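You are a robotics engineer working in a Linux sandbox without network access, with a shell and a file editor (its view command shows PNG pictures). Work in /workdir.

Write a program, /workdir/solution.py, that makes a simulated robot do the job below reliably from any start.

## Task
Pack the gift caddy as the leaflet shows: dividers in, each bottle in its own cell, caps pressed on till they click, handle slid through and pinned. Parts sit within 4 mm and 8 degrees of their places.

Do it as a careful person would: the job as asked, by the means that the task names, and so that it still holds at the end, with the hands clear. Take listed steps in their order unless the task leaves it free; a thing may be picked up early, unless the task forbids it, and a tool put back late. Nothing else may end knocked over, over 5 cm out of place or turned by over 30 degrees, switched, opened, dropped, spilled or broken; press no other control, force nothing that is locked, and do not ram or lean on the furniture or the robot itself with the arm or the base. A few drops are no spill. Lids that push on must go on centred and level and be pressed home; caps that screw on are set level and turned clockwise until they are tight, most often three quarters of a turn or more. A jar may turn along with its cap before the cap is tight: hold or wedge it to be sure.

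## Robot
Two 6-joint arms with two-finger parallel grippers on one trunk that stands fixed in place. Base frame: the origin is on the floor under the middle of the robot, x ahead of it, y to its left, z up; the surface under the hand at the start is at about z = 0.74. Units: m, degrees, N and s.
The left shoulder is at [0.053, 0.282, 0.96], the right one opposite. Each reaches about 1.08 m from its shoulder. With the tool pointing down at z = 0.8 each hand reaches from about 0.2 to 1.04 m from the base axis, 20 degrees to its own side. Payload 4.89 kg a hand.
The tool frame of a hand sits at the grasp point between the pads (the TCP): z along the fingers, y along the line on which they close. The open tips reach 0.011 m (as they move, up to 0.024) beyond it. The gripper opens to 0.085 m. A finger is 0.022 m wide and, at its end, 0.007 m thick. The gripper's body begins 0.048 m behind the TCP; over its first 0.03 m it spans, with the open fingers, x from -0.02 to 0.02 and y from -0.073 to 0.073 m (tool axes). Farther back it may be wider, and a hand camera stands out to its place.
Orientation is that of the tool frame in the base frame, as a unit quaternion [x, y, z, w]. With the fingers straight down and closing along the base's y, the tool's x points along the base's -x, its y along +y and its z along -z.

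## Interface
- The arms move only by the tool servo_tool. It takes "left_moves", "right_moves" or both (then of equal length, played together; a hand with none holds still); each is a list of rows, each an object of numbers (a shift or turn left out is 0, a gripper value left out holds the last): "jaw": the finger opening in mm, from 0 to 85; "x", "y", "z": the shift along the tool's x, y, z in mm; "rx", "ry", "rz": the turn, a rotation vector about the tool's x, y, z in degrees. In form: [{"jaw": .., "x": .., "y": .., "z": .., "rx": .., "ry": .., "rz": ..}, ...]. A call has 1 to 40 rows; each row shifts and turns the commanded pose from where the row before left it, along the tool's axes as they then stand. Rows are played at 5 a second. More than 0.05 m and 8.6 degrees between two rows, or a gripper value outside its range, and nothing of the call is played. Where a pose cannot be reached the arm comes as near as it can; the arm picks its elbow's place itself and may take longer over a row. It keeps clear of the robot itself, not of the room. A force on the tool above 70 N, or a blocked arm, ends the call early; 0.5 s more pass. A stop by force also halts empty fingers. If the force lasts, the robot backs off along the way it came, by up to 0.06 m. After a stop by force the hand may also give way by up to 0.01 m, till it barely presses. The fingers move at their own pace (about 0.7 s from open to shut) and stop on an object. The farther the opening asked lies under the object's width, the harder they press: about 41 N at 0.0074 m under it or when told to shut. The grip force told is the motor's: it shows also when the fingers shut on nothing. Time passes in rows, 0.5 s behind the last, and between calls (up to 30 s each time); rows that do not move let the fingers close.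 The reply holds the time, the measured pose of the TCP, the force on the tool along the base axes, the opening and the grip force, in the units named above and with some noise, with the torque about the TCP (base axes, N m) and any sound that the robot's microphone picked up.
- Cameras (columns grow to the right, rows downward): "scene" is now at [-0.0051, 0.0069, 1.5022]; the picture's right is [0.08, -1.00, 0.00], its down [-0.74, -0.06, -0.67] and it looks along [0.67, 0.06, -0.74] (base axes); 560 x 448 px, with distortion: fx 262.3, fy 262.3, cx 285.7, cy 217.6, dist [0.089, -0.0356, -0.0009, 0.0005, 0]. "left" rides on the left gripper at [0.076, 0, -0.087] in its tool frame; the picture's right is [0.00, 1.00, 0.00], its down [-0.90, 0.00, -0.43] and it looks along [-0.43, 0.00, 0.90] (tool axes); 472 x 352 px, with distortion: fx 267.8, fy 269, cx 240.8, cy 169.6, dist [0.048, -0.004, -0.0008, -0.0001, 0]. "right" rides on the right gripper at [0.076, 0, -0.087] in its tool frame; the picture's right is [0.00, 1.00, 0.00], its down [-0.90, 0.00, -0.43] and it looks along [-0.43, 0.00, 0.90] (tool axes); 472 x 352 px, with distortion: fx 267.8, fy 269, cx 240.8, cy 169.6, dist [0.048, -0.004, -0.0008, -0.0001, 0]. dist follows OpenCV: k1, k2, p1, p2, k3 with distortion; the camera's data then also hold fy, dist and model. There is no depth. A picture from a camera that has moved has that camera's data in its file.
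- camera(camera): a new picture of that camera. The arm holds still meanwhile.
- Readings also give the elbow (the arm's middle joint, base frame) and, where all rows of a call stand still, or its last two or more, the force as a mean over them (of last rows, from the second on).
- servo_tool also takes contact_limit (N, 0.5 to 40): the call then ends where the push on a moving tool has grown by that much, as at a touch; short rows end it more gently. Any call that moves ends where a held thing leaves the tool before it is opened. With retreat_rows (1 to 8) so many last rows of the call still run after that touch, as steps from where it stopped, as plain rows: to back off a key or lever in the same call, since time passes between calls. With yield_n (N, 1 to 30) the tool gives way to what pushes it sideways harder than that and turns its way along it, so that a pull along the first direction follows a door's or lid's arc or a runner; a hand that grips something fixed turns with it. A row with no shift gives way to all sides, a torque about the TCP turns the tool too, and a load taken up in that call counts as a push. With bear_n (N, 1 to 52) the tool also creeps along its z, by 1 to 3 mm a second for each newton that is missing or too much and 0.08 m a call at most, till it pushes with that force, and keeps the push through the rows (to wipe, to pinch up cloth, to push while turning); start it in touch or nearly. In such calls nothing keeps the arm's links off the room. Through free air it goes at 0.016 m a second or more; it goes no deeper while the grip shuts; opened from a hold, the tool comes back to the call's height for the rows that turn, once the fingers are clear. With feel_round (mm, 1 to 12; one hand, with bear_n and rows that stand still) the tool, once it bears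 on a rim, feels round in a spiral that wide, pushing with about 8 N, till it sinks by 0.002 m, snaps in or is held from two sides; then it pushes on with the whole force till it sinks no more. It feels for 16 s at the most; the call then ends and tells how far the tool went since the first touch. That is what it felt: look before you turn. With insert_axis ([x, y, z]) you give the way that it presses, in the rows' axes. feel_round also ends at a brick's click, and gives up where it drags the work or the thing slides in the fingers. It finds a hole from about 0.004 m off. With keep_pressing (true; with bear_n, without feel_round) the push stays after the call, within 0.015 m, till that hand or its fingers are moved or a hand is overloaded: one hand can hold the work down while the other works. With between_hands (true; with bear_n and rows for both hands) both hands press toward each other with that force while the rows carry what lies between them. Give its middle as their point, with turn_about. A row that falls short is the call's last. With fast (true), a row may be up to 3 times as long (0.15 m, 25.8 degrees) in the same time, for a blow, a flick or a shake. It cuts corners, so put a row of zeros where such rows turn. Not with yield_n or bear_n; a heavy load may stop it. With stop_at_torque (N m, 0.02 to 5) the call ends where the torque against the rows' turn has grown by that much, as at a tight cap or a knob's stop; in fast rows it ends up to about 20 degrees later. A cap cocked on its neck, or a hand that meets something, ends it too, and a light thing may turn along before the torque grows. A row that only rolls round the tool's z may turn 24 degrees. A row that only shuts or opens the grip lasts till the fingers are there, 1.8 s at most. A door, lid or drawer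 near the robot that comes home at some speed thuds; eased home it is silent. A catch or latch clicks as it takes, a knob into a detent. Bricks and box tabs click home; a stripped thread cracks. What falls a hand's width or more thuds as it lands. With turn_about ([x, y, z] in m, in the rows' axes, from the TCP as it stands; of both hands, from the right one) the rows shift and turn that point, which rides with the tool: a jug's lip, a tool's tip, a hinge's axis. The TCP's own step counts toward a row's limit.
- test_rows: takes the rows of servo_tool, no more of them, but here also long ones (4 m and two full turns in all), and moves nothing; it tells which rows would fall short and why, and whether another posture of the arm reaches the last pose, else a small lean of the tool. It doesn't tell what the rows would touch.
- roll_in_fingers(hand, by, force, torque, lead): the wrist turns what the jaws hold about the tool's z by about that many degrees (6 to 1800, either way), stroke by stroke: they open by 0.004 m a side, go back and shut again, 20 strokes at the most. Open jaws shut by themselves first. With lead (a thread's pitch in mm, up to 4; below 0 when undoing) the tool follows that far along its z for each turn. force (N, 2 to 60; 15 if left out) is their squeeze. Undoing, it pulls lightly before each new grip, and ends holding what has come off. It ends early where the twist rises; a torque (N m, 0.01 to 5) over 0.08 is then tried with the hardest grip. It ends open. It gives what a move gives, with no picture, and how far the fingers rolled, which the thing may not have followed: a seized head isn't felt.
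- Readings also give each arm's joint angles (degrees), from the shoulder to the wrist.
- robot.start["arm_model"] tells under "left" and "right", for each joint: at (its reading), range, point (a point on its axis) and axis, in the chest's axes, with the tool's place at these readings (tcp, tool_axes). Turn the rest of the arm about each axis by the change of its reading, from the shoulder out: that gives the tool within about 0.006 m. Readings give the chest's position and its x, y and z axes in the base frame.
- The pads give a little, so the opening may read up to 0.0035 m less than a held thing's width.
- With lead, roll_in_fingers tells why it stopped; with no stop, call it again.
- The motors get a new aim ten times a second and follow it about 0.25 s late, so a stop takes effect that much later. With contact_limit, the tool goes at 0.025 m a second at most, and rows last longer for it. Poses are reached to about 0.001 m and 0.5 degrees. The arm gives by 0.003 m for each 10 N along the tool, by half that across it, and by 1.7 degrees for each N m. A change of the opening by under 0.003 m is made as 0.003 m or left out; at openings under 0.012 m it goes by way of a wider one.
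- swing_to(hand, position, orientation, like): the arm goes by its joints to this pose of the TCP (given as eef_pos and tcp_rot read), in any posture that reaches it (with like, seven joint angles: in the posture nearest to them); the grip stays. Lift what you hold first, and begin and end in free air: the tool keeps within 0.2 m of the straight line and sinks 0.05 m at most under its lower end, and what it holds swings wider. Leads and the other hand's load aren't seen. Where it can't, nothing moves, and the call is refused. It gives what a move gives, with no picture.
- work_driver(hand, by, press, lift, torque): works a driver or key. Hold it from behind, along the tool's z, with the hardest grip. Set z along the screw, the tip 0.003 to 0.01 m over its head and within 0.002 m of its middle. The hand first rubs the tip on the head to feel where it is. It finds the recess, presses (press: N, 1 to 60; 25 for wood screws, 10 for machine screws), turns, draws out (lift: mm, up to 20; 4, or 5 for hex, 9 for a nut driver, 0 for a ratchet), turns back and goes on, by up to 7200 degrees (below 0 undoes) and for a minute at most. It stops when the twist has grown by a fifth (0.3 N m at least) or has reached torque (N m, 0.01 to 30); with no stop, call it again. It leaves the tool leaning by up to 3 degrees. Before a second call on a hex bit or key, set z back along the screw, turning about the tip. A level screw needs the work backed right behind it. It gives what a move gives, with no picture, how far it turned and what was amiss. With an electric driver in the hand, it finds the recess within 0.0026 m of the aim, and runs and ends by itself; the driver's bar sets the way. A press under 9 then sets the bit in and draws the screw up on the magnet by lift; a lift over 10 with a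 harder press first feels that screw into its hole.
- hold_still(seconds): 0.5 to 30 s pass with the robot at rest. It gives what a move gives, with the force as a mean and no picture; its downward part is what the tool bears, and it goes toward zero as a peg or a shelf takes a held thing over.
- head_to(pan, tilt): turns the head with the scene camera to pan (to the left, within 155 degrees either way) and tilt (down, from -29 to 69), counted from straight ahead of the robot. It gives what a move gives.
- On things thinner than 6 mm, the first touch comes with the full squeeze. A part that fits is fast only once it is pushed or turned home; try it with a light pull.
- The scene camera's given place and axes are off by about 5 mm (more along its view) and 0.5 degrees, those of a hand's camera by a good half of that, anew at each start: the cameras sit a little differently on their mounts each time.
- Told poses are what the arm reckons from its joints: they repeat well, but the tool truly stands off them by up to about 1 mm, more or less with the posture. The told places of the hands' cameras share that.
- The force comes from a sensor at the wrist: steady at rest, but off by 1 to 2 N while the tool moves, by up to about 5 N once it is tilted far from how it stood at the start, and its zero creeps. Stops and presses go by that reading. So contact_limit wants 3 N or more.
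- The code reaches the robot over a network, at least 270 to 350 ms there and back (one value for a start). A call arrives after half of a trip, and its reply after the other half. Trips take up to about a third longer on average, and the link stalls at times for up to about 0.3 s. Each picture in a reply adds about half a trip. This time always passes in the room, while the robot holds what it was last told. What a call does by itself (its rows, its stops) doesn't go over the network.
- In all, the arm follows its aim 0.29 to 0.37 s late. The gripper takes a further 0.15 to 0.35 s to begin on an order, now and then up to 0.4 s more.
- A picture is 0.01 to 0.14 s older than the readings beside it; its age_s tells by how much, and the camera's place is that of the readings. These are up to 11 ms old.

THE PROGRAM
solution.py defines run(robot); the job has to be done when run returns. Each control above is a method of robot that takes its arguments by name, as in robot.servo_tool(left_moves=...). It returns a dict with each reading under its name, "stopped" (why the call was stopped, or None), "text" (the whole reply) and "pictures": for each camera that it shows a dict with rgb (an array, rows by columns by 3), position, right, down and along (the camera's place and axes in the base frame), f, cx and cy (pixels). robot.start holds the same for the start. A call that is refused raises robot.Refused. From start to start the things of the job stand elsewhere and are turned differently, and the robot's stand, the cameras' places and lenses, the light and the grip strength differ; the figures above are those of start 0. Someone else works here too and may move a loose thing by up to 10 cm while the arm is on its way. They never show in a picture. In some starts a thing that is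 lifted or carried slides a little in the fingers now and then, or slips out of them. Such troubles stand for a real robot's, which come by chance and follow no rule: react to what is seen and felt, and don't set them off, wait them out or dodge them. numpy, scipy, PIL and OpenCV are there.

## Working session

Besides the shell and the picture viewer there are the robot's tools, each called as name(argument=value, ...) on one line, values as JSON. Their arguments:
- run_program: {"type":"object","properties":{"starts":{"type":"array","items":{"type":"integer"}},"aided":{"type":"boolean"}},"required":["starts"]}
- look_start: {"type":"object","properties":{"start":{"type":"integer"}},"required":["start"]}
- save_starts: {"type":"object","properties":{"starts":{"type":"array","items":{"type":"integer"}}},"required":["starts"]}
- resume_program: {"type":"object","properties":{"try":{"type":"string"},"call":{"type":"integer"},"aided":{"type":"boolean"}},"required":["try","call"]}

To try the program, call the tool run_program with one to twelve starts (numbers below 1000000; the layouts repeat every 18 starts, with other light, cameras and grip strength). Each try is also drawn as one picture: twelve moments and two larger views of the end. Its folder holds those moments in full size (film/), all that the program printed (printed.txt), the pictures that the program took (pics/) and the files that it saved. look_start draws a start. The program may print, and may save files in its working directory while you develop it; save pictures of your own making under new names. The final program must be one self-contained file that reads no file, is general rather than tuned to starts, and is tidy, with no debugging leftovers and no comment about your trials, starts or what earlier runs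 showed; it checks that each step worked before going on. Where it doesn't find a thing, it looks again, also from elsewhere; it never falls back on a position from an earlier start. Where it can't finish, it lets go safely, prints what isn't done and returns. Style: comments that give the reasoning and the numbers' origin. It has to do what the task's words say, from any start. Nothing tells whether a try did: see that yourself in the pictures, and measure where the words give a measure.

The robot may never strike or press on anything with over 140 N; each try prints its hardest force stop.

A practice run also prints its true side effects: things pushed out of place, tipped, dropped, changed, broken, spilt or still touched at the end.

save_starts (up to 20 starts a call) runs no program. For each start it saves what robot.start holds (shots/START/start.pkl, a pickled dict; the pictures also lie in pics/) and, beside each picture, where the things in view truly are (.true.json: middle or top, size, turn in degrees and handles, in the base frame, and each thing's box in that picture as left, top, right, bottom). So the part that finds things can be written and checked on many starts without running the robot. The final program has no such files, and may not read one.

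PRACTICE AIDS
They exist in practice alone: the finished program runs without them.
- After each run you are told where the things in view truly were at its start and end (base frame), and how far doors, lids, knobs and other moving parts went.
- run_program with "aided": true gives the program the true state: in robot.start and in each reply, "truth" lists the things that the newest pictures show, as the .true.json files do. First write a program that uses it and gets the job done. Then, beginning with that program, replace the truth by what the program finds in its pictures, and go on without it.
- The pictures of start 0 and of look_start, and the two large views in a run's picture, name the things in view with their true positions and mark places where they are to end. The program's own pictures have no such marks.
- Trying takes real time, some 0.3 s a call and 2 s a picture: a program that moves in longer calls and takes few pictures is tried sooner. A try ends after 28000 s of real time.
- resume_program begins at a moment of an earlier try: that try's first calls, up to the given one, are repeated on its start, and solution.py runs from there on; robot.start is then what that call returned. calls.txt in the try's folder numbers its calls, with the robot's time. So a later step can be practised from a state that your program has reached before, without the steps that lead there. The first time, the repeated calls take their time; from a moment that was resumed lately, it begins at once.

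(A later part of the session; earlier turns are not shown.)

run_program(starts=[152,153,154,155,156,157,158,159,160,161,162,163])

```text
start 152: the program ran to its end; ended at 942 s after 389 calls; force stops 0; side effects: none; picture: runs/051_start152/film.png
truly, at the start (base frame, m): gift caddy middle [0.606, 0.238, 0.825], turned -99.0 degrees; long divider middle [0.595, 0.45, 0.771], turned -113.0 degrees; short divider middle [0.563, 0.464, 0.771], turned -113.0 degrees; short divider middle [0.53, 0.477, 0.771], turned -113.0 degrees; purple soy miniature middle [0.712, -0.046, 0.802], turned -3.0 degrees; red chilli oil miniature middle [0.697, -0.175, 0.802], turned -115.0 degrees; yellow sesame oil miniature middle [0.787, -0.28, 0.802], turned 118.0 degrees; blue vinegar miniature middle [0.612, -0.013, 0.802], turned 43.0 degrees; green pepper oil miniature middle [0.802, 0.061, 0.802], turned 138.0 degrees; white rice wine miniature middle [0.787, 0.198, 0.802], turned -14.0 degrees; caddy handle middle [0.766, 0.425, 0.748], turned 117.0 degrees; handle pin middle [0.477, 0.169, 0.749], turned -66.0 degrees; gift cap middle [0.555, -0.251, 0.75], turned -118.0 degrees; gift cap middle [0.545, 0.079, 0.75], turned -77.0 degrees; gift cap middle [0.46, 0.061, 0.75], turned 138.0 degrees; gift cap middle [0.598, 0.051, 0.75], turned 135.0 degrees
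truly, at the end (base frame, m): gift caddy middle [0.626, 0.151, 0.825], turned -30.0 degrees; purple soy miniature middle [0.574, 0.155, 0.81], turned 133.0 degrees; red chilli oil miniature middle [0.616, 0.132, 0.81], turned -99.0 degrees; yellow sesame oil miniature middle [0.654, 0.108, 0.81], turned 103.0 degrees; blue vinegar miniature middle [0.598, 0.194, 0.81], turned -151.0 degrees; green pepper oil miniature middle [0.637, 0.171, 0.81], turned 123.0 degrees; white rice wine miniature middle [0.678, 0.148, 0.81], turned 122.0 degrees; caddy handle middle [0.624, 0.152, 0.891], turned -29.0 degrees; handle pin middle [0.699, 0.111, 0.903], turned 98.0 degrees; gift cap middle [0.574, 0.155, 0.865], turned 32.0 degrees; gift cap middle [0.678, 0.148, 0.865], turned 19.0 degrees; gift cap middle [0.654, 0.108, 0.865], turned 136.0 degrees; gift cap middle [0.616, 0.132, 0.865], turned -80.0 degrees; gift cap middle [0.637, 0.171, 0.865], turned 105.0 degrees; gift cap middle [0.598, 0.194, 0.865], turned 14.0 degrees; divider holder middle [0.562, 0.464, 0.75], turned -113.0 degrees
The caddy is packed.

start 153: the program ran to its end; ended at 942 s after 408 calls; force stops 0; side effects: none; picture: runs/051_start153/film.png
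truly, at the start (base frame, m): gift caddy middle [0.807, 0.12, 0.825], turned 76.0 degrees; long divider middle [0.593, 0.459, 0.771], turned -98.0 degrees; short divider middle [0.558, 0.464, 0.771], turned -98.0 degrees; short divider middle [0.523, 0.469, 0.771], turned -98.0 degrees; purple soy miniature middle [0.724, 0.298, 0.802], turned -3.0 degrees; red chilli oil miniature middle [0.768, -0.118, 0.802], turned 170.0 degrees; yellow sesame oil miniature middle [0.539, 0.022, 0.802], turned -159.0 degrees; blue vinegar miniature middle [0.948, -0.058, 0.802], turned 66.0 degrees; green pepper oil miniature middle [0.61, 0.184, 0.802], turned 75.0 degrees; white rice wine miniature middle [0.655, -0.205, 0.802], turned -136.0 degrees; caddy handle middle [0.786, 0.432, 0.748], turned 85.0 degrees; handle pin middle [0.681, 0.4, 0.749], turned 108.0 degrees; gift cap middle [0.573, -0.179, 0.75], turned 112.0 degrees; gift cap middle [0.692, -0.069, 0.75], turned -24.0 degrees; gift cap middle [0.596, 0.3, 0.75], turned 57.0 degrees; gift cap middle [0.543, 0.279, 0.75], turned -81.0 degrees
truly, at the end (base frame, m): gift caddy middle [0.714, 0.029, 0.825], turned -14.0 degrees; purple soy miniature middle [0.664, 0.018, 0.81], turned -35.0 degrees; red chilli oil miniature middle [0.708, 0.008, 0.81], turned -70.0 degrees; yellow sesame oil miniature middle [0.752, -0.005, 0.81], turned -158.0 degrees; caddy handle middle [0.712, 0.03, 0.891], turned -14.0 degrees; handle pin middle [0.795, 0.01, 0.903], turned 45.0 degrees; gift cap middle [0.664, 0.018, 0.865], turned 98.0 degrees; gift cap middle [0.708, 0.008, 0.865], turned 22.0 degrees; gift cap middle [0.752, -0.005, 0.865], turned -108.0 degrees; gift cap middle [0.764, 0.039, 0.865], turned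 -95.0 degrees; gift cap middle [0.719, 0.051, 0.865], turned 138.0 degrees; divider holder middle [0.558, 0.464, 0.75], turned -99.0 degrees
Setback: the handle is not where it was.
The caddy is packed.

start 154: the program ran to its end; ended at 983 s after 440 calls; force stops 0; side effects: none; picture: runs/051_start154/film.png
truly, at the start (base frame, m): gift caddy middle [0.763, 0.052, 0.825], turned -100.0 degrees; long divider middle [0.699, 0.347, 0.771], turned -83.0 degrees; short divider middle [0.664, 0.343, 0.771], turned -83.0 degrees; short divider middle [0.629, 0.338, 0.771], turned -83.0 degrees; purple soy miniature middle [0.957, 0.071, 0.802], turned -34.0 degrees; red chilli oil miniature middle [0.721, -0.083, 0.802], turned 2.0 degrees; yellow sesame oil miniature middle [0.657, -0.194, 0.802], turned 174.0 degrees; blue vinegar miniature middle [0.57, -0.345, 0.802], turned -109.0 degrees; green pepper oil miniature middle [0.779, -0.199, 0.802], turned -176.0 degrees; white rice wine miniature middle [0.616, -0.027, 0.802], turned -157.0 degrees; caddy handle middle [0.897, 0.239, 0.748], turned -153.0 degrees; handle pin middle [0.554, 0.364, 0.749], turned -32.0 degrees; gift cap middle [0.795, -0.115, 0.75], turned 31.0 degrees; gift cap middle [0.937, -0.171, 0.75], turned 7.0 degrees; gift cap middle [0.574, -0.134, 0.75], turned 5.0 degrees; gift cap middle [0.598, 0.091, 0.75], turned 60.0 degrees
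truly, at the end (base frame, m): gift caddy middle [0.684, 0.076, 0.825], turned -76.0 degrees; short divider middle [0.689, 0.054, 0.773], turned -166.0 degrees; short divider middle [0.679, 0.098, 0.773], turned 14.0 degrees; purple soy miniature middle [0.651, 0.115, 0.81], turned 25.0 degrees; red chilli oil miniature middle [0.662, 0.071, 0.81], turned 47.0 degrees; yellow sesame oil miniature middle [0.671, 0.026, 0.81], turned -67.0 degrees; blue vinegar miniature middle [0.696, 0.125, 0.81], turned 11.0 degrees; green pepper oil miniature middle [0.707, 0.081, 0.81], turned 108.0 degrees; white rice wine miniature middle [0.718, 0.038, 0.81], turned -71.0 degrees; caddy handle middle [0.683, 0.077, 0.891], turned -76.0 degrees; handle pin middle [0.704, -0.005, 0.903], turned 164.0 degrees; gift cap middle [0.662, 0.071, 0.865], turned 105.0 degrees; gift cap middle [0.707, 0.081, 0.865], turned -25.0 degrees; gift cap middle [0.696, 0.125, 0.865], turned -30.0 degrees; gift cap middle [0.651, 0.115, 0.865], turned -21.0 degrees; gift cap middle [0.671, 0.026, 0.865], turned -143.0 degrees
Setback: the long divider is not right home.
The caddy is packed.

start 155: the program ran to its end; ended at 974 s after 404 calls; force stops 0; side effects: none; picture: runs/051_start155/film.png
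truly, at the start (base frame, m): gift caddy middle [0.83, 0.193, 0.825], turned -91.0 degrees; long divider middle [0.668, 0.309, 0.771], turned -124.0 degrees; short divider middle [0.639, 0.328, 0.771], turned -124.0 degrees; short divider middle [0.61, 0.348, 0.771], turned -124.0 degrees; purple soy miniature middle [0.641, -0.064, 0.802], turned 164.0 degrees; red chilli oil miniature middle [0.722, -0.219, 0.802], turned 135.0 degrees; yellow sesame oil miniature middle [0.71, 0.169, 0.802], turned 22.0 degrees; blue vinegar miniature middle [0.911, -0.174, 0.802], turned -172.0 degrees; green pepper oil miniature middle [0.638, 0.113, 0.802], turned 170.0 degrees; white rice wine miniature middle [0.712, -0.142, 0.802], turned 174.0 degrees; caddy handle middle [0.852, 0.471, 0.748], turned 84.0 degrees; handle pin middle [0.697, 0.012, 0.749], turned -58.0 degrees; gift cap middle [0.534, -0.074, 0.75], turned 3.0 degrees; gift cap middle [0.505, 0.087, 0.75], turned -68.0 degrees; gift cap middle [0.828, -0.211, 0.75], turned -51.0 degrees; gift cap middle [0.636, -0.208, 0.75], turned 52.0 degrees
truly, at the end (base frame, m): gift caddy middle [0.55, -0.21, 0.825], turned -91.0 degrees; short divider middle [0.551, -0.187, 0.773], turned -1.0 degrees; short divider middle [0.55, -0.233, 0.773], turned -1.0 degrees; purple soy miniature middle [0.529, -0.164, 0.81], turned 58.0 degrees; red chilli oil miniature middle [0.529, -0.21, 0.81], turned 90.0 degrees; yellow sesame oil miniature middle [0.527, -0.255, 0.81], turned 126.0 degrees; blue vinegar miniature middle [0.575, -0.164, 0.81], turned 112.0 degrees; green pepper oil miniature middle [0.573, -0.209, 0.81], turned -100.0 degrees; white rice wine miniature middle [0.572, -0.257, 0.81], turned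 -112.0 degrees; caddy handle middle [0.551, -0.208, 0.891], turned -91.0 degrees; handle pin middle [0.55, -0.294, 0.903], turned 79.0 degrees; gift cap middle [0.529, -0.164, 0.865], turned -178.0 degrees; gift cap middle [0.527, -0.255, 0.865], turned 52.0 degrees; gift cap middle [0.575, -0.164, 0.865], turned 53.0 degrees; gift cap middle [0.573, -0.209, 0.865], turned -158.0 degrees; gift cap middle [0.529, -0.21, 0.865], turned -90.0 degrees
Setback: the cap is not where it was.
The caddy is packed.

start 156: the program ran to its end; ended at 891 s after 368 calls; force stops 0; side effects: none; picture: runs/051_start156/film.png
truly, at the start (base frame, m): gift caddy middle [0.658, 0.219, 0.825], turned 140.0 degrees; long divider middle [0.566, 0.438, 0.771], turned -90.0 degrees; short divider middle [0.531, 0.438, 0.771], turned -90.0 degrees; short divider middle [0.496, 0.438, 0.771], turned -90.0 degrees; purple soy miniature middle [0.636, -0.104, 0.802], turned -139.0 degrees; red chilli oil miniature middle [0.667, 0.073, 0.802], turned -42.0 degrees; yellow sesame oil miniature middle [0.561, -0.012, 0.802], turned -55.0 degrees; blue vinegar miniature middle [0.734, -0.008, 0.802], turned 84.0 degrees; green pepper oil miniature middle [0.745, -0.112, 0.802], turned 83.0 degrees; white rice wine miniature middle [0.556, -0.195, 0.802], turned 94.0 degrees; caddy handle middle [0.691, 0.481, 0.748], turned 128.0 degrees; handle pin middle [0.444, 0.071, 0.749], turned -146.0 degrees; gift cap middle [0.658, -0.21, 0.75], turned 120.0 degrees; gift cap middle [0.84, 0.15, 0.75], turned -26.0 degrees; gift cap middle [0.541, -0.145, 0.75], turned -6.0 degrees; gift cap middle [0.504, 0.186, 0.75], turned -59.0 degrees
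truly, at the end (base frame, m): gift caddy middle [0.598, 0.148, 0.825], turned -120.0 degrees; long divider middle [0.598, 0.148, 0.773], turned -120.0 degrees; short divider middle [0.609, 0.169, 0.773], turned -30.0 degrees; short divider middle [0.586, 0.128, 0.773], turned 150.0 degrees; purple soy miniature middle [0.601, 0.2, 0.81], turned -94.0 degrees; red chilli oil miniature middle [0.579, 0.159, 0.81], turned -117.0 degrees; yellow sesame oil miniature middle [0.555, 0.12, 0.81], turned -160.0 degrees; blue vinegar miniature middle [0.641, 0.178, 0.81], turned -24.0 degrees; green pepper oil miniature middle [0.617, 0.138, 0.81], turned 144.0 degrees; white rice wine miniature middle [0.596, 0.098, 0.81], turned 139.0 degrees; caddy handle middle [0.599, 0.15, 0.891], turned -120.0 degrees; handle pin middle [0.556, 0.076, 0.903], turned 150.0 degrees; gift cap middle [0.601, 0.2, 0.865], turned -180.0 degrees; gift cap middle [0.641, 0.178, 0.865], turned -132.0 degrees; gift cap middle [0.555, 0.12, 0.865], turned -97.0 degrees; gift cap middle [0.596, 0.098, 0.865], turned 16.0 degrees
The caddy is packed.

start 157: the program ran to its end; ended at 997 s after 420 calls; force stops 0; side effects: none; picture: runs/051_start157/film.png
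truly, at the start (base frame, m): gift caddy middle [0.798, 0.22, 0.825], turned -49.0 degrees; long divider middle [0.624, 0.467, 0.771], turned -91.0 degrees; short divider middle [0.589, 0.468, 0.771], turned -91.0 degrees; short divider middle [0.554, 0.468, 0.771], turned -91.0 degrees; purple soy miniature middle [0.584, -0.181, 0.802], turned 168.0 degrees; red chilli oil miniature middle [0.879, 0.066, 0.802], turned 33.0 degrees; yellow sesame oil miniature middle [0.802, 0.045, 0.802], turned 80.0 degrees; blue vinegar miniature middle [0.719, -0.237, 0.802], turned 115.0 degrees; green pepper oil miniature middle [0.635, 0.001, 0.802], turned -63.0 degrees; white rice wine miniature middle [0.642, 0.082, 0.802], turned -77.0 degrees; caddy handle middle [0.768, 0.393, 0.748], turned 158.0 degrees; handle pin middle [0.591, 0.248, 0.749], turned 121.0 degrees; gift cap middle [0.731, 0.045, 0.75], turned -91.0 degrees; gift cap middle [0.893, -0.227, 0.75], turned -24.0 degrees; gift cap middle [0.62, -0.092, 0.75], turned 152.0 degrees; gift cap middle [0.793, -0.074, 0.75], turned 169.0 degrees
truly, at the end (base frame, m): gift caddy middle [0.594, 0.12, 0.825], turned -89.0 degrees; purple soy miniature middle [0.57, 0.168, 0.81], turned -117.0 degrees; red chilli oil miniature middle [0.57, 0.12, 0.81], turned -11.0 degrees; yellow sesame oil miniature middle [0.571, 0.075, 0.81], turned -174.0 degrees; blue vinegar miniature middle [0.617, 0.168, 0.81], turned 42.0 degrees; green pepper oil miniature middle [0.617, 0.122, 0.81], turned 58.0 degrees; white rice wine miniature middle [0.617, 0.074, 0.81], turned 28.0 degrees; caddy handle middle [0.594, 0.122, 0.891], turned -89.0 degrees; handle pin middle [0.594, 0.037, 0.903], turned -179.0 degrees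; gift cap middle [0.571, 0.075, 0.865], turned 0.0 degrees; gift cap middle [0.617, 0.074, 0.865], turned -128.0 degrees; gift cap middle [0.617, 0.122, 0.865], turned -82.0 degrees; gift cap middle [0.57, 0.168, 0.865], turned 80.0 degrees; gift cap middle [0.57, 0.12, 0.865], turned -148.0 degrees; gift cap middle [0.617, 0.168, 0.865], turned -62.0 degrees; divider holder middle [0.589, 0.468, 0.75], turned -91.0 degrees
The caddy is packed.

start 158: the program ran to its end; ended at 884 s after 366 calls; force stops 0; side effects: none; picture: runs/051_start158/film.png
truly, at the start (base frame, m): gift caddy middle [0.621, 0.186, 0.825], turned 176.0 degrees; long divider middle [0.628, 0.394, 0.771], turned -93.0 degrees; short divider middle [0.593, 0.395, 0.771], turned -93.0 degrees; short divider middle [0.558, 0.397, 0.771], turned -93.0 degrees; purple soy miniature middle [0.762, 0.088, 0.802], turned 159.0 degrees; red chilli oil miniature middle [0.781, -0.256, 0.802], turned 61.0 degrees; yellow sesame oil miniature middle [0.603, -0.043, 0.802], turned 145.0 degrees; blue vinegar miniature middle [0.837, 0.004, 0.802], turned -8.0 degrees; green pepper oil miniature middle [0.529, 0.025, 0.802], turned 21.0 degrees; white rice wine miniature middle [0.739, -0.332, 0.802], turned 39.0 degrees; caddy handle middle [0.765, 0.488, 0.748], turned 77.0 degrees; handle pin middle [0.757, 0.181, 0.749], turned 137.0 degrees; gift cap middle [0.7, 0.085, 0.75], turned 33.0 degrees; gift cap middle [0.822, -0.052, 0.75], turned -116.0 degrees; gift cap middle [0.642, -0.146, 0.75], turned 84.0 degrees; gift cap middle [0.685, -0.242, 0.75], turned -33.0 degrees
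truly, at the end (base frame, m): gift caddy middle [0.61, 0.15, 0.825], turned -120.0 degrees; purple soy miniature middle [0.613, 0.201, 0.81], turned -156.0 degrees; red chilli oil miniature middle [0.59, 0.161, 0.81], turned -14.0 degrees; yellow sesame oil miniature middle [0.567, 0.121, 0.81], turned 40.0 degrees; blue vinegar miniature middle [0.653, 0.178, 0.81], turned 68.0 degrees; green pepper oil miniature middle [0.631, 0.138, 0.81], turned 51.0 degrees; white rice wine miniature middle [0.608, 0.098, 0.81], turned 85.0 degrees; caddy handle middle [0.612, 0.151, 0.891], turned -120.0 degrees; handle pin middle [0.569, 0.077, 0.903], turned 150.0 degrees; gift cap middle [0.59, 0.161, 0.865], turned -179.0 degrees; gift cap middle [0.613, 0.201, 0.865], turned -56.0 degrees; gift cap middle [0.567, 0.121, 0.865], turned 144.0 degrees; gift cap middle [0.631, 0.138, 0.865], turned 58.0 degrees; gift cap middle [0.608, 0.098, 0.865], turned -131.0 degrees; gift cap middle [0.653, 0.178, 0.865], turned -179.0 degrees; divider holder middle [0.593, 0.395, 0.75], turned -93.0 degrees
The caddy is packed.

start 159: the program ran to its end; ended at 864 s after 370 calls; force stops 0; side effects: none; picture: runs/051_start159/film.png
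truly, at the start (base frame, m): gift caddy middle [0.659, 0.079, 0.825], turned -95.0 degrees; long divider middle [0.554, 0.325, 0.771], turned -106.0 degrees; short divider middle [0.52, 0.334, 0.771], turned -106.0 degrees; short divider middle [0.487, 0.344, 0.771], turned -106.0 degrees; purple soy miniature middle [0.554, 0.07, 0.802], turned 23.0 degrees; red chilli oil miniature middle [0.622, -0.152, 0.802], turned -169.0 degrees; yellow sesame oil miniature middle [0.508, -0.318, 0.802], turned 153.0 degrees; blue vinegar miniature middle [0.588, -0.085, 0.802], turned 16.0 degrees; green pepper oil miniature middle [0.797, 0.092, 0.802], turned 52.0 degrees; white rice wine miniature middle [0.845, -0.317, 0.802], turned -4.0 degrees; caddy handle middle [0.721, 0.229, 0.748], turned -1.0 degrees; handle pin middle [0.655, 0.325, 0.749], turned -93.0 degrees; gift cap middle [0.468, 0.127, 0.75], turned 128.0 degrees; gift cap middle [0.749, -0.183, 0.75], turned 37.0 degrees; gift cap middle [0.634, -0.323, 0.75], turned 169.0 degrees; gift cap middle [0.467, -0.233, 0.75], turned 70.0 degrees
truly, at the end (base frame, m): gift caddy middle [0.669, 0.09, 0.825], turned -44.0 degrees; long divider middle [0.669, 0.09, 0.773], turned 136.0 degrees; short divider middle [0.652, 0.107, 0.773], turned -134.0 degrees; short divider middle [0.686, 0.074, 0.773], turned 46.0 degrees; purple soy miniature middle [0.618, 0.105, 0.81], turned 145.0 degrees; red chilli oil miniature middle [0.652, 0.075, 0.81], turned 12.0 degrees; yellow sesame oil miniature middle [0.686, 0.042, 0.81], turned 124.0 degrees; blue vinegar miniature middle [0.652, 0.139, 0.81], turned -13.0 degrees; green pepper oil miniature middle [0.685, 0.107, 0.81], turned 8.0 degrees; white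 rice wine miniature middle [0.718, 0.076, 0.81], turned -64.0 degrees; caddy handle middle [0.668, 0.092, 0.891], turned -44.0 degrees; handle pin middle [0.729, 0.033, 0.903], turned -134.0 degrees; gift cap middle [0.652, 0.139, 0.865], turned 100.0 degrees; gift cap middle [0.686, 0.042, 0.865], turned 170.0 degrees; gift cap middle [0.618, 0.105, 0.865], turned 124.0 degrees; gift cap middle [0.652, 0.075, 0.865], turned -108.0 degrees
The caddy is packed.

start 160: the program ran to its end; ended at 870 s after 370 calls; force stops 0; side effects: none; picture: runs/051_start160/film.png
truly, at the start (base frame, m): gift caddy middle [0.812, 0.118, 0.825], turned -136.0 degrees; long divider middle [0.734, 0.406, 0.771], turned -93.0 degrees; short divider middle [0.699, 0.408, 0.771], turned -93.0 degrees; short divider middle [0.664, 0.409, 0.771], turned -93.0 degrees; purple soy miniature middle [0.718, -0.128, 0.802], turned -148.0 degrees; red chilli oil miniature middle [0.795, -0.303, 0.802], turned -50.0 degrees; yellow sesame oil miniature middle [0.83, -0.071, 0.802], turned 153.0 degrees; blue vinegar miniature middle [0.689, -0.266, 0.802], turned -165.0 degrees; green pepper oil miniature middle [0.852, -0.158, 0.802], turned -54.0 degrees; white rice wine miniature middle [0.641, -0.136, 0.802], turned -17.0 degrees; caddy handle middle [0.881, 0.461, 0.748], turned 133.0 degrees; handle pin middle [0.722, 0.257, 0.749], turned 59.0 degrees; gift cap middle [0.963, -0.108, 0.75], turned 71.0 degrees; gift cap middle [0.875, -0.35, 0.75], turned -47.0 degrees; gift cap middle [0.738, -0.025, 0.75], turned 174.0 degrees; gift cap middle [0.62, -0.214, 0.75], turned -40.0 degrees
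truly, at the end (base frame, m): gift caddy middle [0.654, 0.106, 0.825], turned -90.0 degrees; purple soy miniature middle [0.63, 0.154, 0.81], turned -72.0 degrees; red chilli oil miniature middle [0.63, 0.106, 0.81], turned 85.0 degrees; yellow sesame oil miniature middle [0.631, 0.061, 0.81], turned 79.0 degrees; blue vinegar miniature middle [0.678, 0.152, 0.81], turned 120.0 degrees; green pepper oil miniature middle [0.677, 0.105, 0.81], turned -144.0 degrees; white rice wine miniature middle [0.678, 0.061, 0.81], turned 58.0 degrees; caddy handle middle [0.654, 0.108, 0.891], turned -90.0 degrees; handle pin middle [0.654, 0.023, 0.903], turned -180.0 degrees; gift cap middle [0.678, 0.152, 0.865], turned 131.0 degrees; gift cap middle [0.678, 0.061, 0.865], turned -17.0 degrees; gift cap middle [0.63, 0.154, 0.865], turned 84.0 degrees; gift cap middle [0.63, 0.106, 0.865], turned 94.0 degrees; gift cap middle [0.677, 0.105, 0.865], turned -92.0 degrees; gift cap middle [0.631, 0.061, 0.865], turned 158.0 degrees; divider holder middle [0.699, 0.408, 0.75], turned -93.0 degrees
The caddy is packed.

start 161: the program ran to its end; ended at 945 s after 409 calls; force stops 0; side effects: none; picture: runs/051_start161/film.png
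truly, at the start (base frame, m): gift caddy middle [0.607, 0.22, 0.825], turned -60.0 degrees; long divider middle [0.685, 0.46, 0.771], turned -90.0 degrees; short divider middle [0.65, 0.46, 0.771], turned -90.0 degrees; short divider middle [0.615, 0.46, 0.771], turned -90.0 degrees; purple soy miniature middle [0.819, 0.116, 0.802], turned -80.0 degrees; red chilli oil miniature middle [0.83, -0.194, 0.802], turned 129.0 degrees; yellow sesame oil miniature middle [0.735, 0.034, 0.802], turned -121.0 degrees; blue vinegar miniature middle [0.818, -0.305, 0.802], turned -153.0 degrees; green pepper oil miniature middle [0.669, 0.005, 0.802], turned -178.0 degrees; white rice wine miniature middle [0.846, -0.075, 0.802], turned 133.0 degrees; caddy handle middle [0.919, 0.285, 0.748], turned -127.0 degrees; handle pin middle [0.565, 0.443, 0.749], turned 161.0 degrees; gift cap middle [0.836, 0.062, 0.75], turned -10.0 degrees; gift cap middle [0.596, -0.027, 0.75], turned -151.0 degrees; gift cap middle [0.623, -0.239, 0.75], turned -28.0 degrees; gift cap middle [0.649, 0.067, 0.75], turned -33.0 degrees
truly, at the end (base frame, m): gift caddy middle [0.609, 0.221, 0.825], turned -60.0 degrees; purple soy miniature middle [0.566, 0.251, 0.81], turned 25.0 degrees; red chilli oil miniature middle [0.589, 0.208, 0.81], turned 24.0 degrees; yellow sesame oil miniature middle [0.611, 0.169, 0.81], turned -165.0 degrees; blue vinegar miniature middle [0.607, 0.272, 0.81], turned 177.0 degrees; green pepper oil miniature middle [0.629, 0.233, 0.81], turned 92.0 degrees; white rice wine miniature middle [0.651, 0.193, 0.81], turned 117.0 degrees; caddy handle middle [0.608, 0.223, 0.891], turned -60.0 degrees; handle pin middle [0.65, 0.149, 0.903], turned -135.0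 degrees; gift cap middle [0.589, 0.208, 0.865], turned 170.0 degrees; gift cap middle [0.651, 0.193, 0.865], turned -31.0 degrees; gift cap middle [0.566, 0.251, 0.865], turned 94.0 degrees; gift cap middle [0.629, 0.233, 0.865], turned -72.0 degrees; gift cap middle [0.611, 0.169, 0.865], turned 143.0 degrees; gift cap middle [0.607, 0.272, 0.865], turned -143.0 degrees; divider holder middle [0.65, 0.46, 0.75], turned -90.0 degrees
Setback: the fingers missed the handle.
The caddy is packed.

start 162: the program ran to its end; ended at 998 s after 416 calls; force stops 0; side effects: none; picture: runs/051_start162/film.png
truly, at the start (base frame, m): gift caddy middle [0.805, 0.104, 0.825], turned 179.0 degrees; long divider middle [0.625, 0.432, 0.771], turned -91.0 degrees; short divider middle [0.59, 0.433, 0.771], turned -91.0 degrees; short divider middle [0.555, 0.434, 0.771], turned -91.0 degrees; purple soy miniature middle [0.541, -0.069, 0.802], turned 170.0 degrees; red chilli oil miniature middle [0.618, -0.166, 0.802], turned -137.0 degrees; yellow sesame oil miniature middle [0.731, 0.011, 0.802], turned 165.0 degrees; blue vinegar miniature middle [0.627, -0.237, 0.802], turned -30.0 degrees; green pepper oil miniature middle [0.804, 0.227, 0.802], turned -35.0 degrees; white rice wine miniature middle [0.821, -0.098, 0.802], turned -57.0 degrees; caddy handle middle [0.76, 0.487, 0.748], turned 148.0 degrees; handle pin middle [0.776, 0.348, 0.749], turned -5.0 degrees; gift cap middle [0.729, -0.102, 0.75], turned 22.0 degrees; gift cap middle [0.623, 0.161, 0.75], turned -115.0 degrees; gift cap middle [0.6, 0.071, 0.75], turned -154.0 degrees; gift cap middle [0.651, -0.002, 0.75], turned -7.0 degrees
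truly, at the end (base frame, m): gift caddy middle [0.55, 0.21, 0.825], turned -105.0 degrees; purple soy miniature middle [0.539, 0.26, 0.81], turned -131.0 degrees; red chilli oil miniature middle [0.527, 0.217, 0.81], turned -17.0 degrees; yellow sesame oil miniature middle [0.515, 0.172, 0.81], turned 75.0 degrees; blue vinegar miniature middle [0.583, 0.248, 0.81], turned -120.0 degrees; green pepper oil miniature middle [0.571, 0.204, 0.81], turned -141.0 degrees; white rice wine miniature middle [0.56, 0.16, 0.81], turned -177.0 degrees; caddy handle middle [0.55, 0.212, 0.891], turned -105.0 degrees; handle pin middle [0.527, 0.13, 0.903], turned 162.0 degrees; gift cap middle [0.56, 0.16, 0.865], turned -83.0 degrees; gift cap middle [0.539, 0.26, 0.865], turned 109.0 degrees; gift cap middle [0.583, 0.248, 0.865], turned -65.0 degrees; gift cap middle [0.515, 0.172, 0.865], turned -82.0 degrees; gift cap middle [0.571, 0.204, 0.865], turned -138.0 degrees; gift cap middle [0.527, 0.217, 0.865], turned 147.0 degrees; divider holder middle [0.59, 0.433, 0.75], turned -91.0 degrees
Setback: the caddy is not where it was.
The caddy is packed.

start 163: the program ran to its end; ended at 967 s after 410 calls; force stops 0; side effects: none; picture: runs/051_start163/film.png
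truly, at the start (base frame, m): gift caddy middle [0.879, -0.045, 0.825], turned 167.0 degrees; long divider middle [0.7, 0.488, 0.771], turned -85.0 degrees; short divider middle [0.665, 0.485, 0.771], turned -85.0 degrees; short divider middle [0.63, 0.482, 0.771], turned -85.0 degrees; purple soy miniature middle [0.907, 0.133, 0.802], turned -71.0 degrees; red chilli oil miniature middle [0.896, -0.259, 0.802], turned 67.0 degrees; yellow sesame oil miniature middle [0.617, -0.119, 0.802], turned -125.0 degrees; blue vinegar miniature middle [0.659, 0.12, 0.802], turned -28.0 degrees; green pepper oil miniature middle [1.032, -0.142, 0.802], turned -118.0 degrees; white rice wine miniature middle [0.871, 0.207, 0.802], turned 48.0 degrees; caddy handle middle [0.915, 0.562, 0.748], turned 115.0 degrees; handle pin middle [0.55, 0.497, 0.749], turned 154.0 degrees; gift cap middle [0.699, 0.229, 0.75], turned -154.0 degrees; gift cap middle [0.734, -0.154, 0.75], turned 95.0 degrees; gift cap middle [0.718, 0.014, 0.75], turned -97.0 degrees; gift cap middle [0.76, -0.293, 0.75], turned 32.0 degrees
truly, at the end (base frame, m): gift caddy middle [0.626, 0.135, 0.825], turned -15.0 degrees; purple soy miniature middle [0.576, 0.123, 0.81], turned -102.0 degrees; red chilli oil miniature middle [0.621, 0.112, 0.81], turned 98.0 degrees; yellow sesame oil miniature middle [0.664, 0.101, 0.81], turned 56.0 degrees; white rice wine miniature middle [0.676, 0.146, 0.81], turned 19.0 degrees; caddy handle middle [0.624, 0.135, 0.891], turned -15.0 degrees; handle pin middle [0.707, 0.113, 0.903], turned -1.0 degrees; gift cap middle [0.664, 0.101, 0.865], turned -34.0 degrees; gift cap middle [0.576, 0.123, 0.865], turned 83.0 degrees; gift cap middle [0.621, 0.112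, 0.865], turned 75.0 degrees; gift cap middle [0.631, 0.157, 0.865], turned 74.0 degrees; gift cap middle [0.676, 0.146, 0.865], turned -41.0 degrees; divider holder middle [0.666, 0.485, 0.75], turned -85.0 degrees
Setback: the caddy is not where it was.
The caddy is packed.
```

```bash
cd /workdir; cmp solution.py final_051.py && cmp solution.py runs/051_start163/solution.py && echo "same file"; python3 dev/lint.py; grep -nE "open\(|pickle|#dev|truth|np\.load|imread" solution.py; ls runs/051_start152/film; for n in 152 153 163; do ls runs/051_start$n/pics/*.png | tail -3; done; python3 -c "
from PIL import Image; import glob
for f in sorted(glob.glob('runs/051_start152/film/*.png'))[-4:]: print(f, Image.open(f).size)"
```

```text
same file
[]
max line 119 trailing ws 0
00_0s.png
01_23s.png
02_91s.png
03_118s.png
04_154s.png
05_203s.png
06_298s.png
07_378s.png
08_474s.png
09_591s.png
10_819s.png
11_942s.png
runs/051_start152/pics/430_right.png
runs/051_start152/pics/434_left.png
runs/051_start152/pics/435_right.png
runs/051_start153/pics/450_right.png
runs/051_start153/pics/455_left.png
runs/051_start153/pics/456_right.png
runs/051_start163/pics/450_right.png
runs/051_start163/pics/455_left.png
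runs/051_start163/pics/456_right.png
runs/051_start152/film/08_474s.png (640, 400)
runs/051_start152/film/09_591s.png (640, 400)
runs/051_start152/film/10_819s.png (640, 400)
runs/051_start152/film/11_942s.png (640, 400)
```

View /workdir/runs/051_start163/film.png

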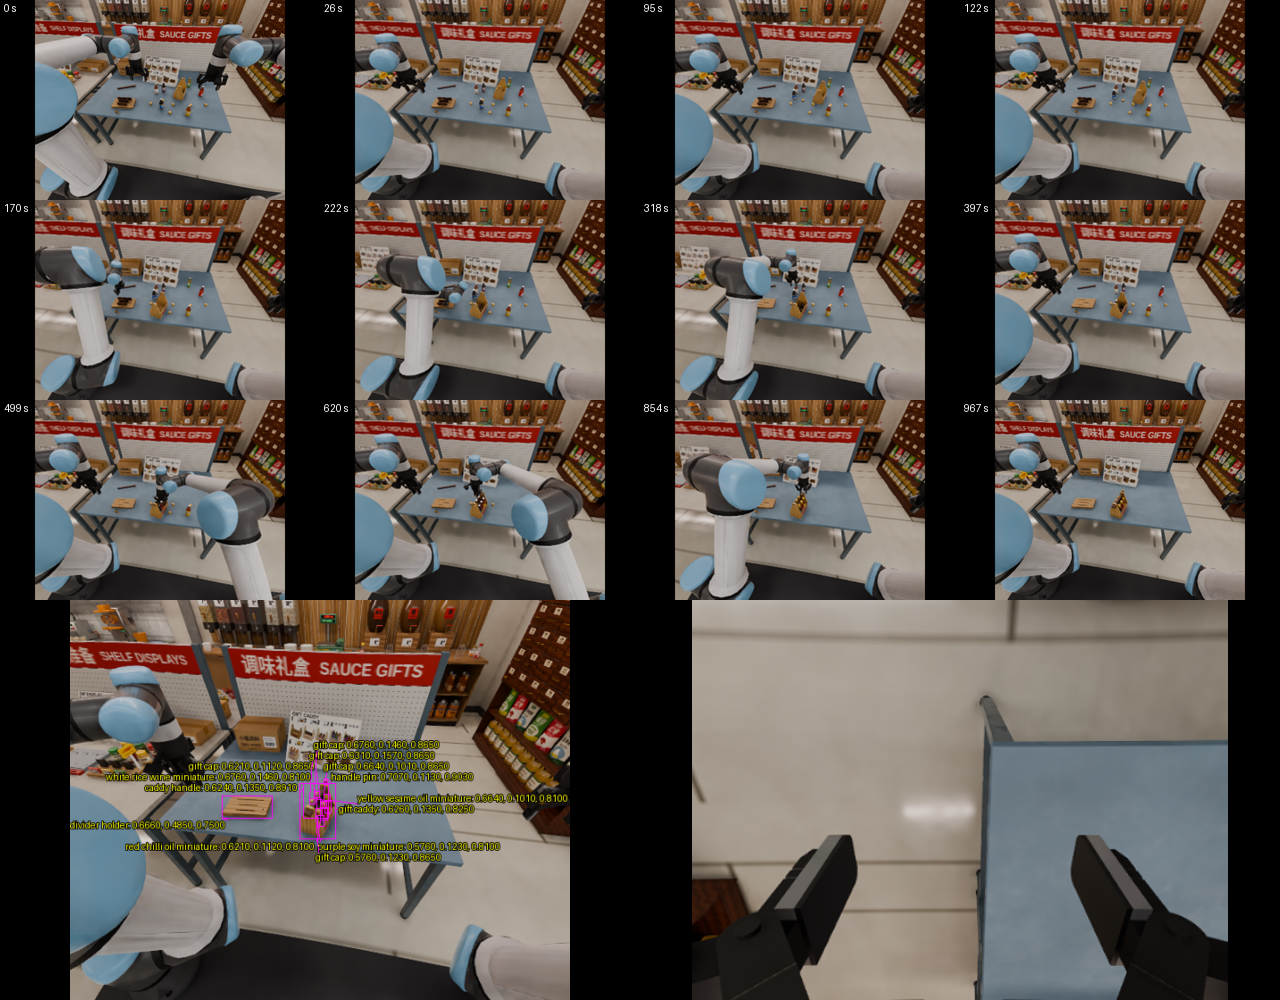

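```bash
cd /workdir && python3 - <<'E'
from PIL import Image, ImageDraw
import glob
for out,starts in (('a',range(152,158)),('b',range(158,164))):
    W=Image.new('RGB',(4*400,3*300))
    for i,n in enumerate(starts):
        for j,f in enumerate(sorted(glob.glob(f'runs/051_start{n}/pics/*.png'))[-2:]):
            im=Image.open(f).convert('RGB').resize((398,297),Image.LANCZOS); ImageDraw.Draw(im).text((3,3),f'{n} {f.split("/")[-1]}',fill=(255,0,255))
            k=2*i+j; W.paste(im,(k%4*400,k//4*300))
    W.save(f'pics/{out}.png')
E
python3 - <<'E'
import numpy as np
# true end places (mm): caddy x,y,yaw; purple, red, yellow, blue, green, white (None: hidden); handle; pin
D={152:((626,151,-30),[(574,155),(616,132),(654,108),(598,194),(637,171),(678,148)],(624,152),(699,111)),
153:((714,29,-14),[(664,18),(708,8),(752,-5),None,(719,51),(764,39)],(712,30),(795,10)),
154:((684,76,-76),[(651,115),(662,71),(671,26),(696,125),(707,81),(718,38)],(683,77),(704,-5)),
155:((550,-210,-91),[(529,-164),(529,-210),(527,-255),(575,-164),(573,-209),(572,-257)],(551,-208),(550,-294)),
156:((598,148,-120),[(601,200),(579,159),(555,120),(641,178),(617,138),(596,98)],(599,150),(556,76)),
157:((594,120,-89),[(570,168),(570,120),(571,75),(617,168),(617,122),(617,74)],(594,122),(594,37)),
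158:((610,150,-120),[(613,201),(590,161),(567,121),(653,178),(631,138),(608,98)],(612,151),(569,77)),
159:((669,90,-44),[(618,105),(652,75),(686,42),(652,139),(685,107),(718,76)],(668,92),(729,33)),
160:((654,106,-90),[(630,154),(630,106),(631,61),(678,152),(677,105),(678,61)],(654,108),(654,23)),
161:((609,221,-60),[(566,251),(589,208),(611,169),(607,272),(629,233),(651,193)],(608,223),(650,149)),
162:((550,210,-105),[(539,260),(527,217),(515,172),(583,248),(571,204),(560,160)],(550,212),(527,130)),
163:((626,135,-15),[(576,123),(621,112),(664,101),None,(631,157),(676,146)],(624,135),(707,113))}
C=[(-46,-23.2),(0,-23.2),(46,-23.2),(-46,23.2),(0,23.2),(46,23.2)]
for n,((x,y,a),B,h,p) in D.items():
    a=np.radians(a); R=np.array([[np.cos(a),np.sin(a)],[-np.sin(a),np.cos(a)]]); L=lambda q:R@(np.array(q)-(x,y))
    print(n,'worst bottle mm',round(max(np.hypot(*(L(b)-c)) for b,c in zip(B,C) if b),1),'handle',L(h).round(1),'pin',L(p).round(1))
E
```

```text
152 worst bottle mm 1.9 handle [-2.2 -0.1] pin [83.2  1.9]
153 worst bottle mm 1.6 handle [-2.2  0.5] pin [83.2  1.2]
154 worst bottle mm 1.6 handle [-1.2 -0.7] pin [83.4 -0.2]
155 worst bottle mm 2.2 handle [-2.  1.] pin [84.   1.5]
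156 worst bottle mm 1.9 handle [-2.2 -0.1] pin [83.4 -0.4]
157 worst bottle mm 2.4 handle [-2.  0.] pin [83.  -1.4]
158 worst bottle mm 1.1 handle [-1.9  1.2] pin [83.7  1. ]
159 worst bottle mm 1.9 handle [-2.1  0.7] pin [82.8  0.7]
160 worst bottle mm 2.2 handle [-2.  0.] pin [83. -0.]
161 worst bottle mm 1.8 handle [-2.2  0.1] pin [82.9 -0.5]
162 worst bottle mm 1.4 handle [-1.9 -0.5] pin [83.2 -1.5]
163 worst bottle mm 1.6 handle [-1.9 -0.5] pin [83.9 -0.3]
```

View /workdir/pics/a.png

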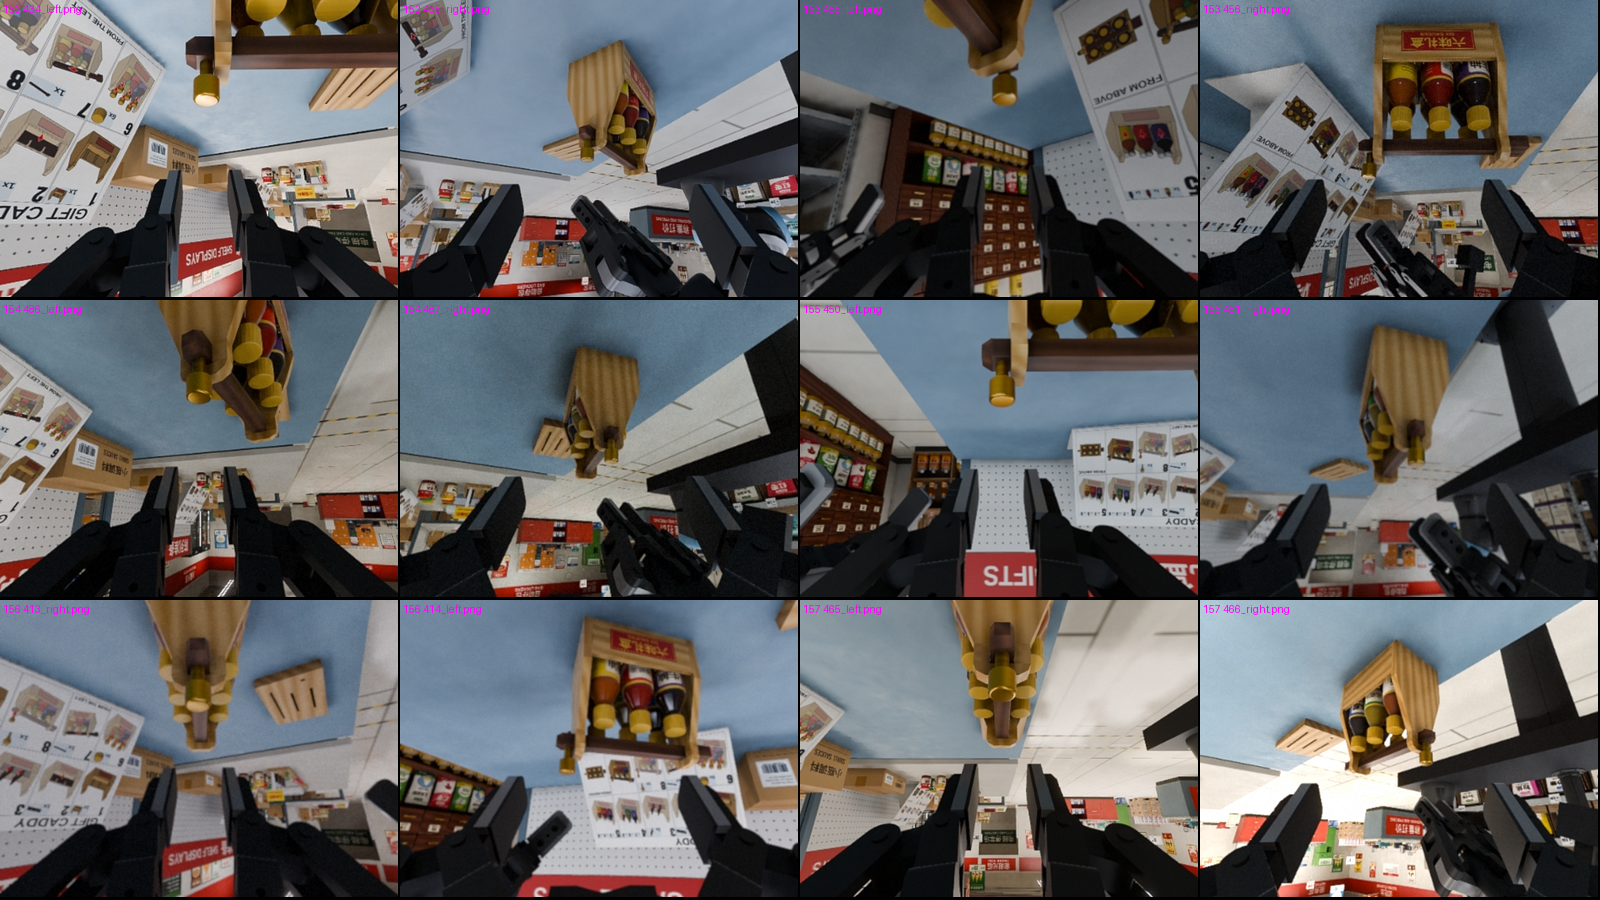

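View /workdir/pics/b.png

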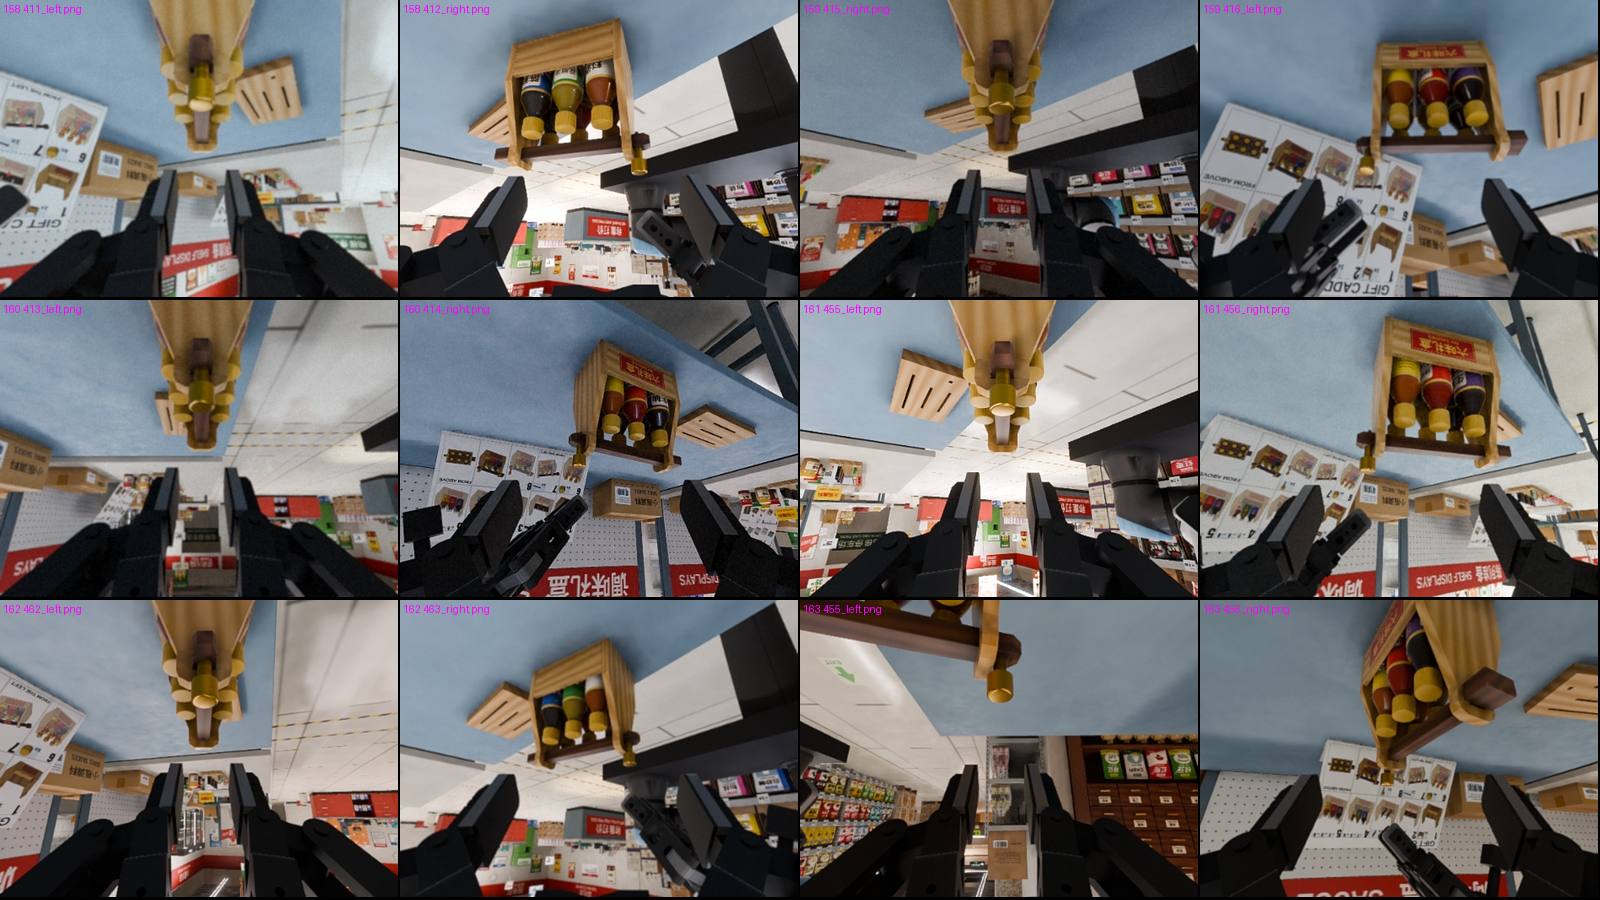

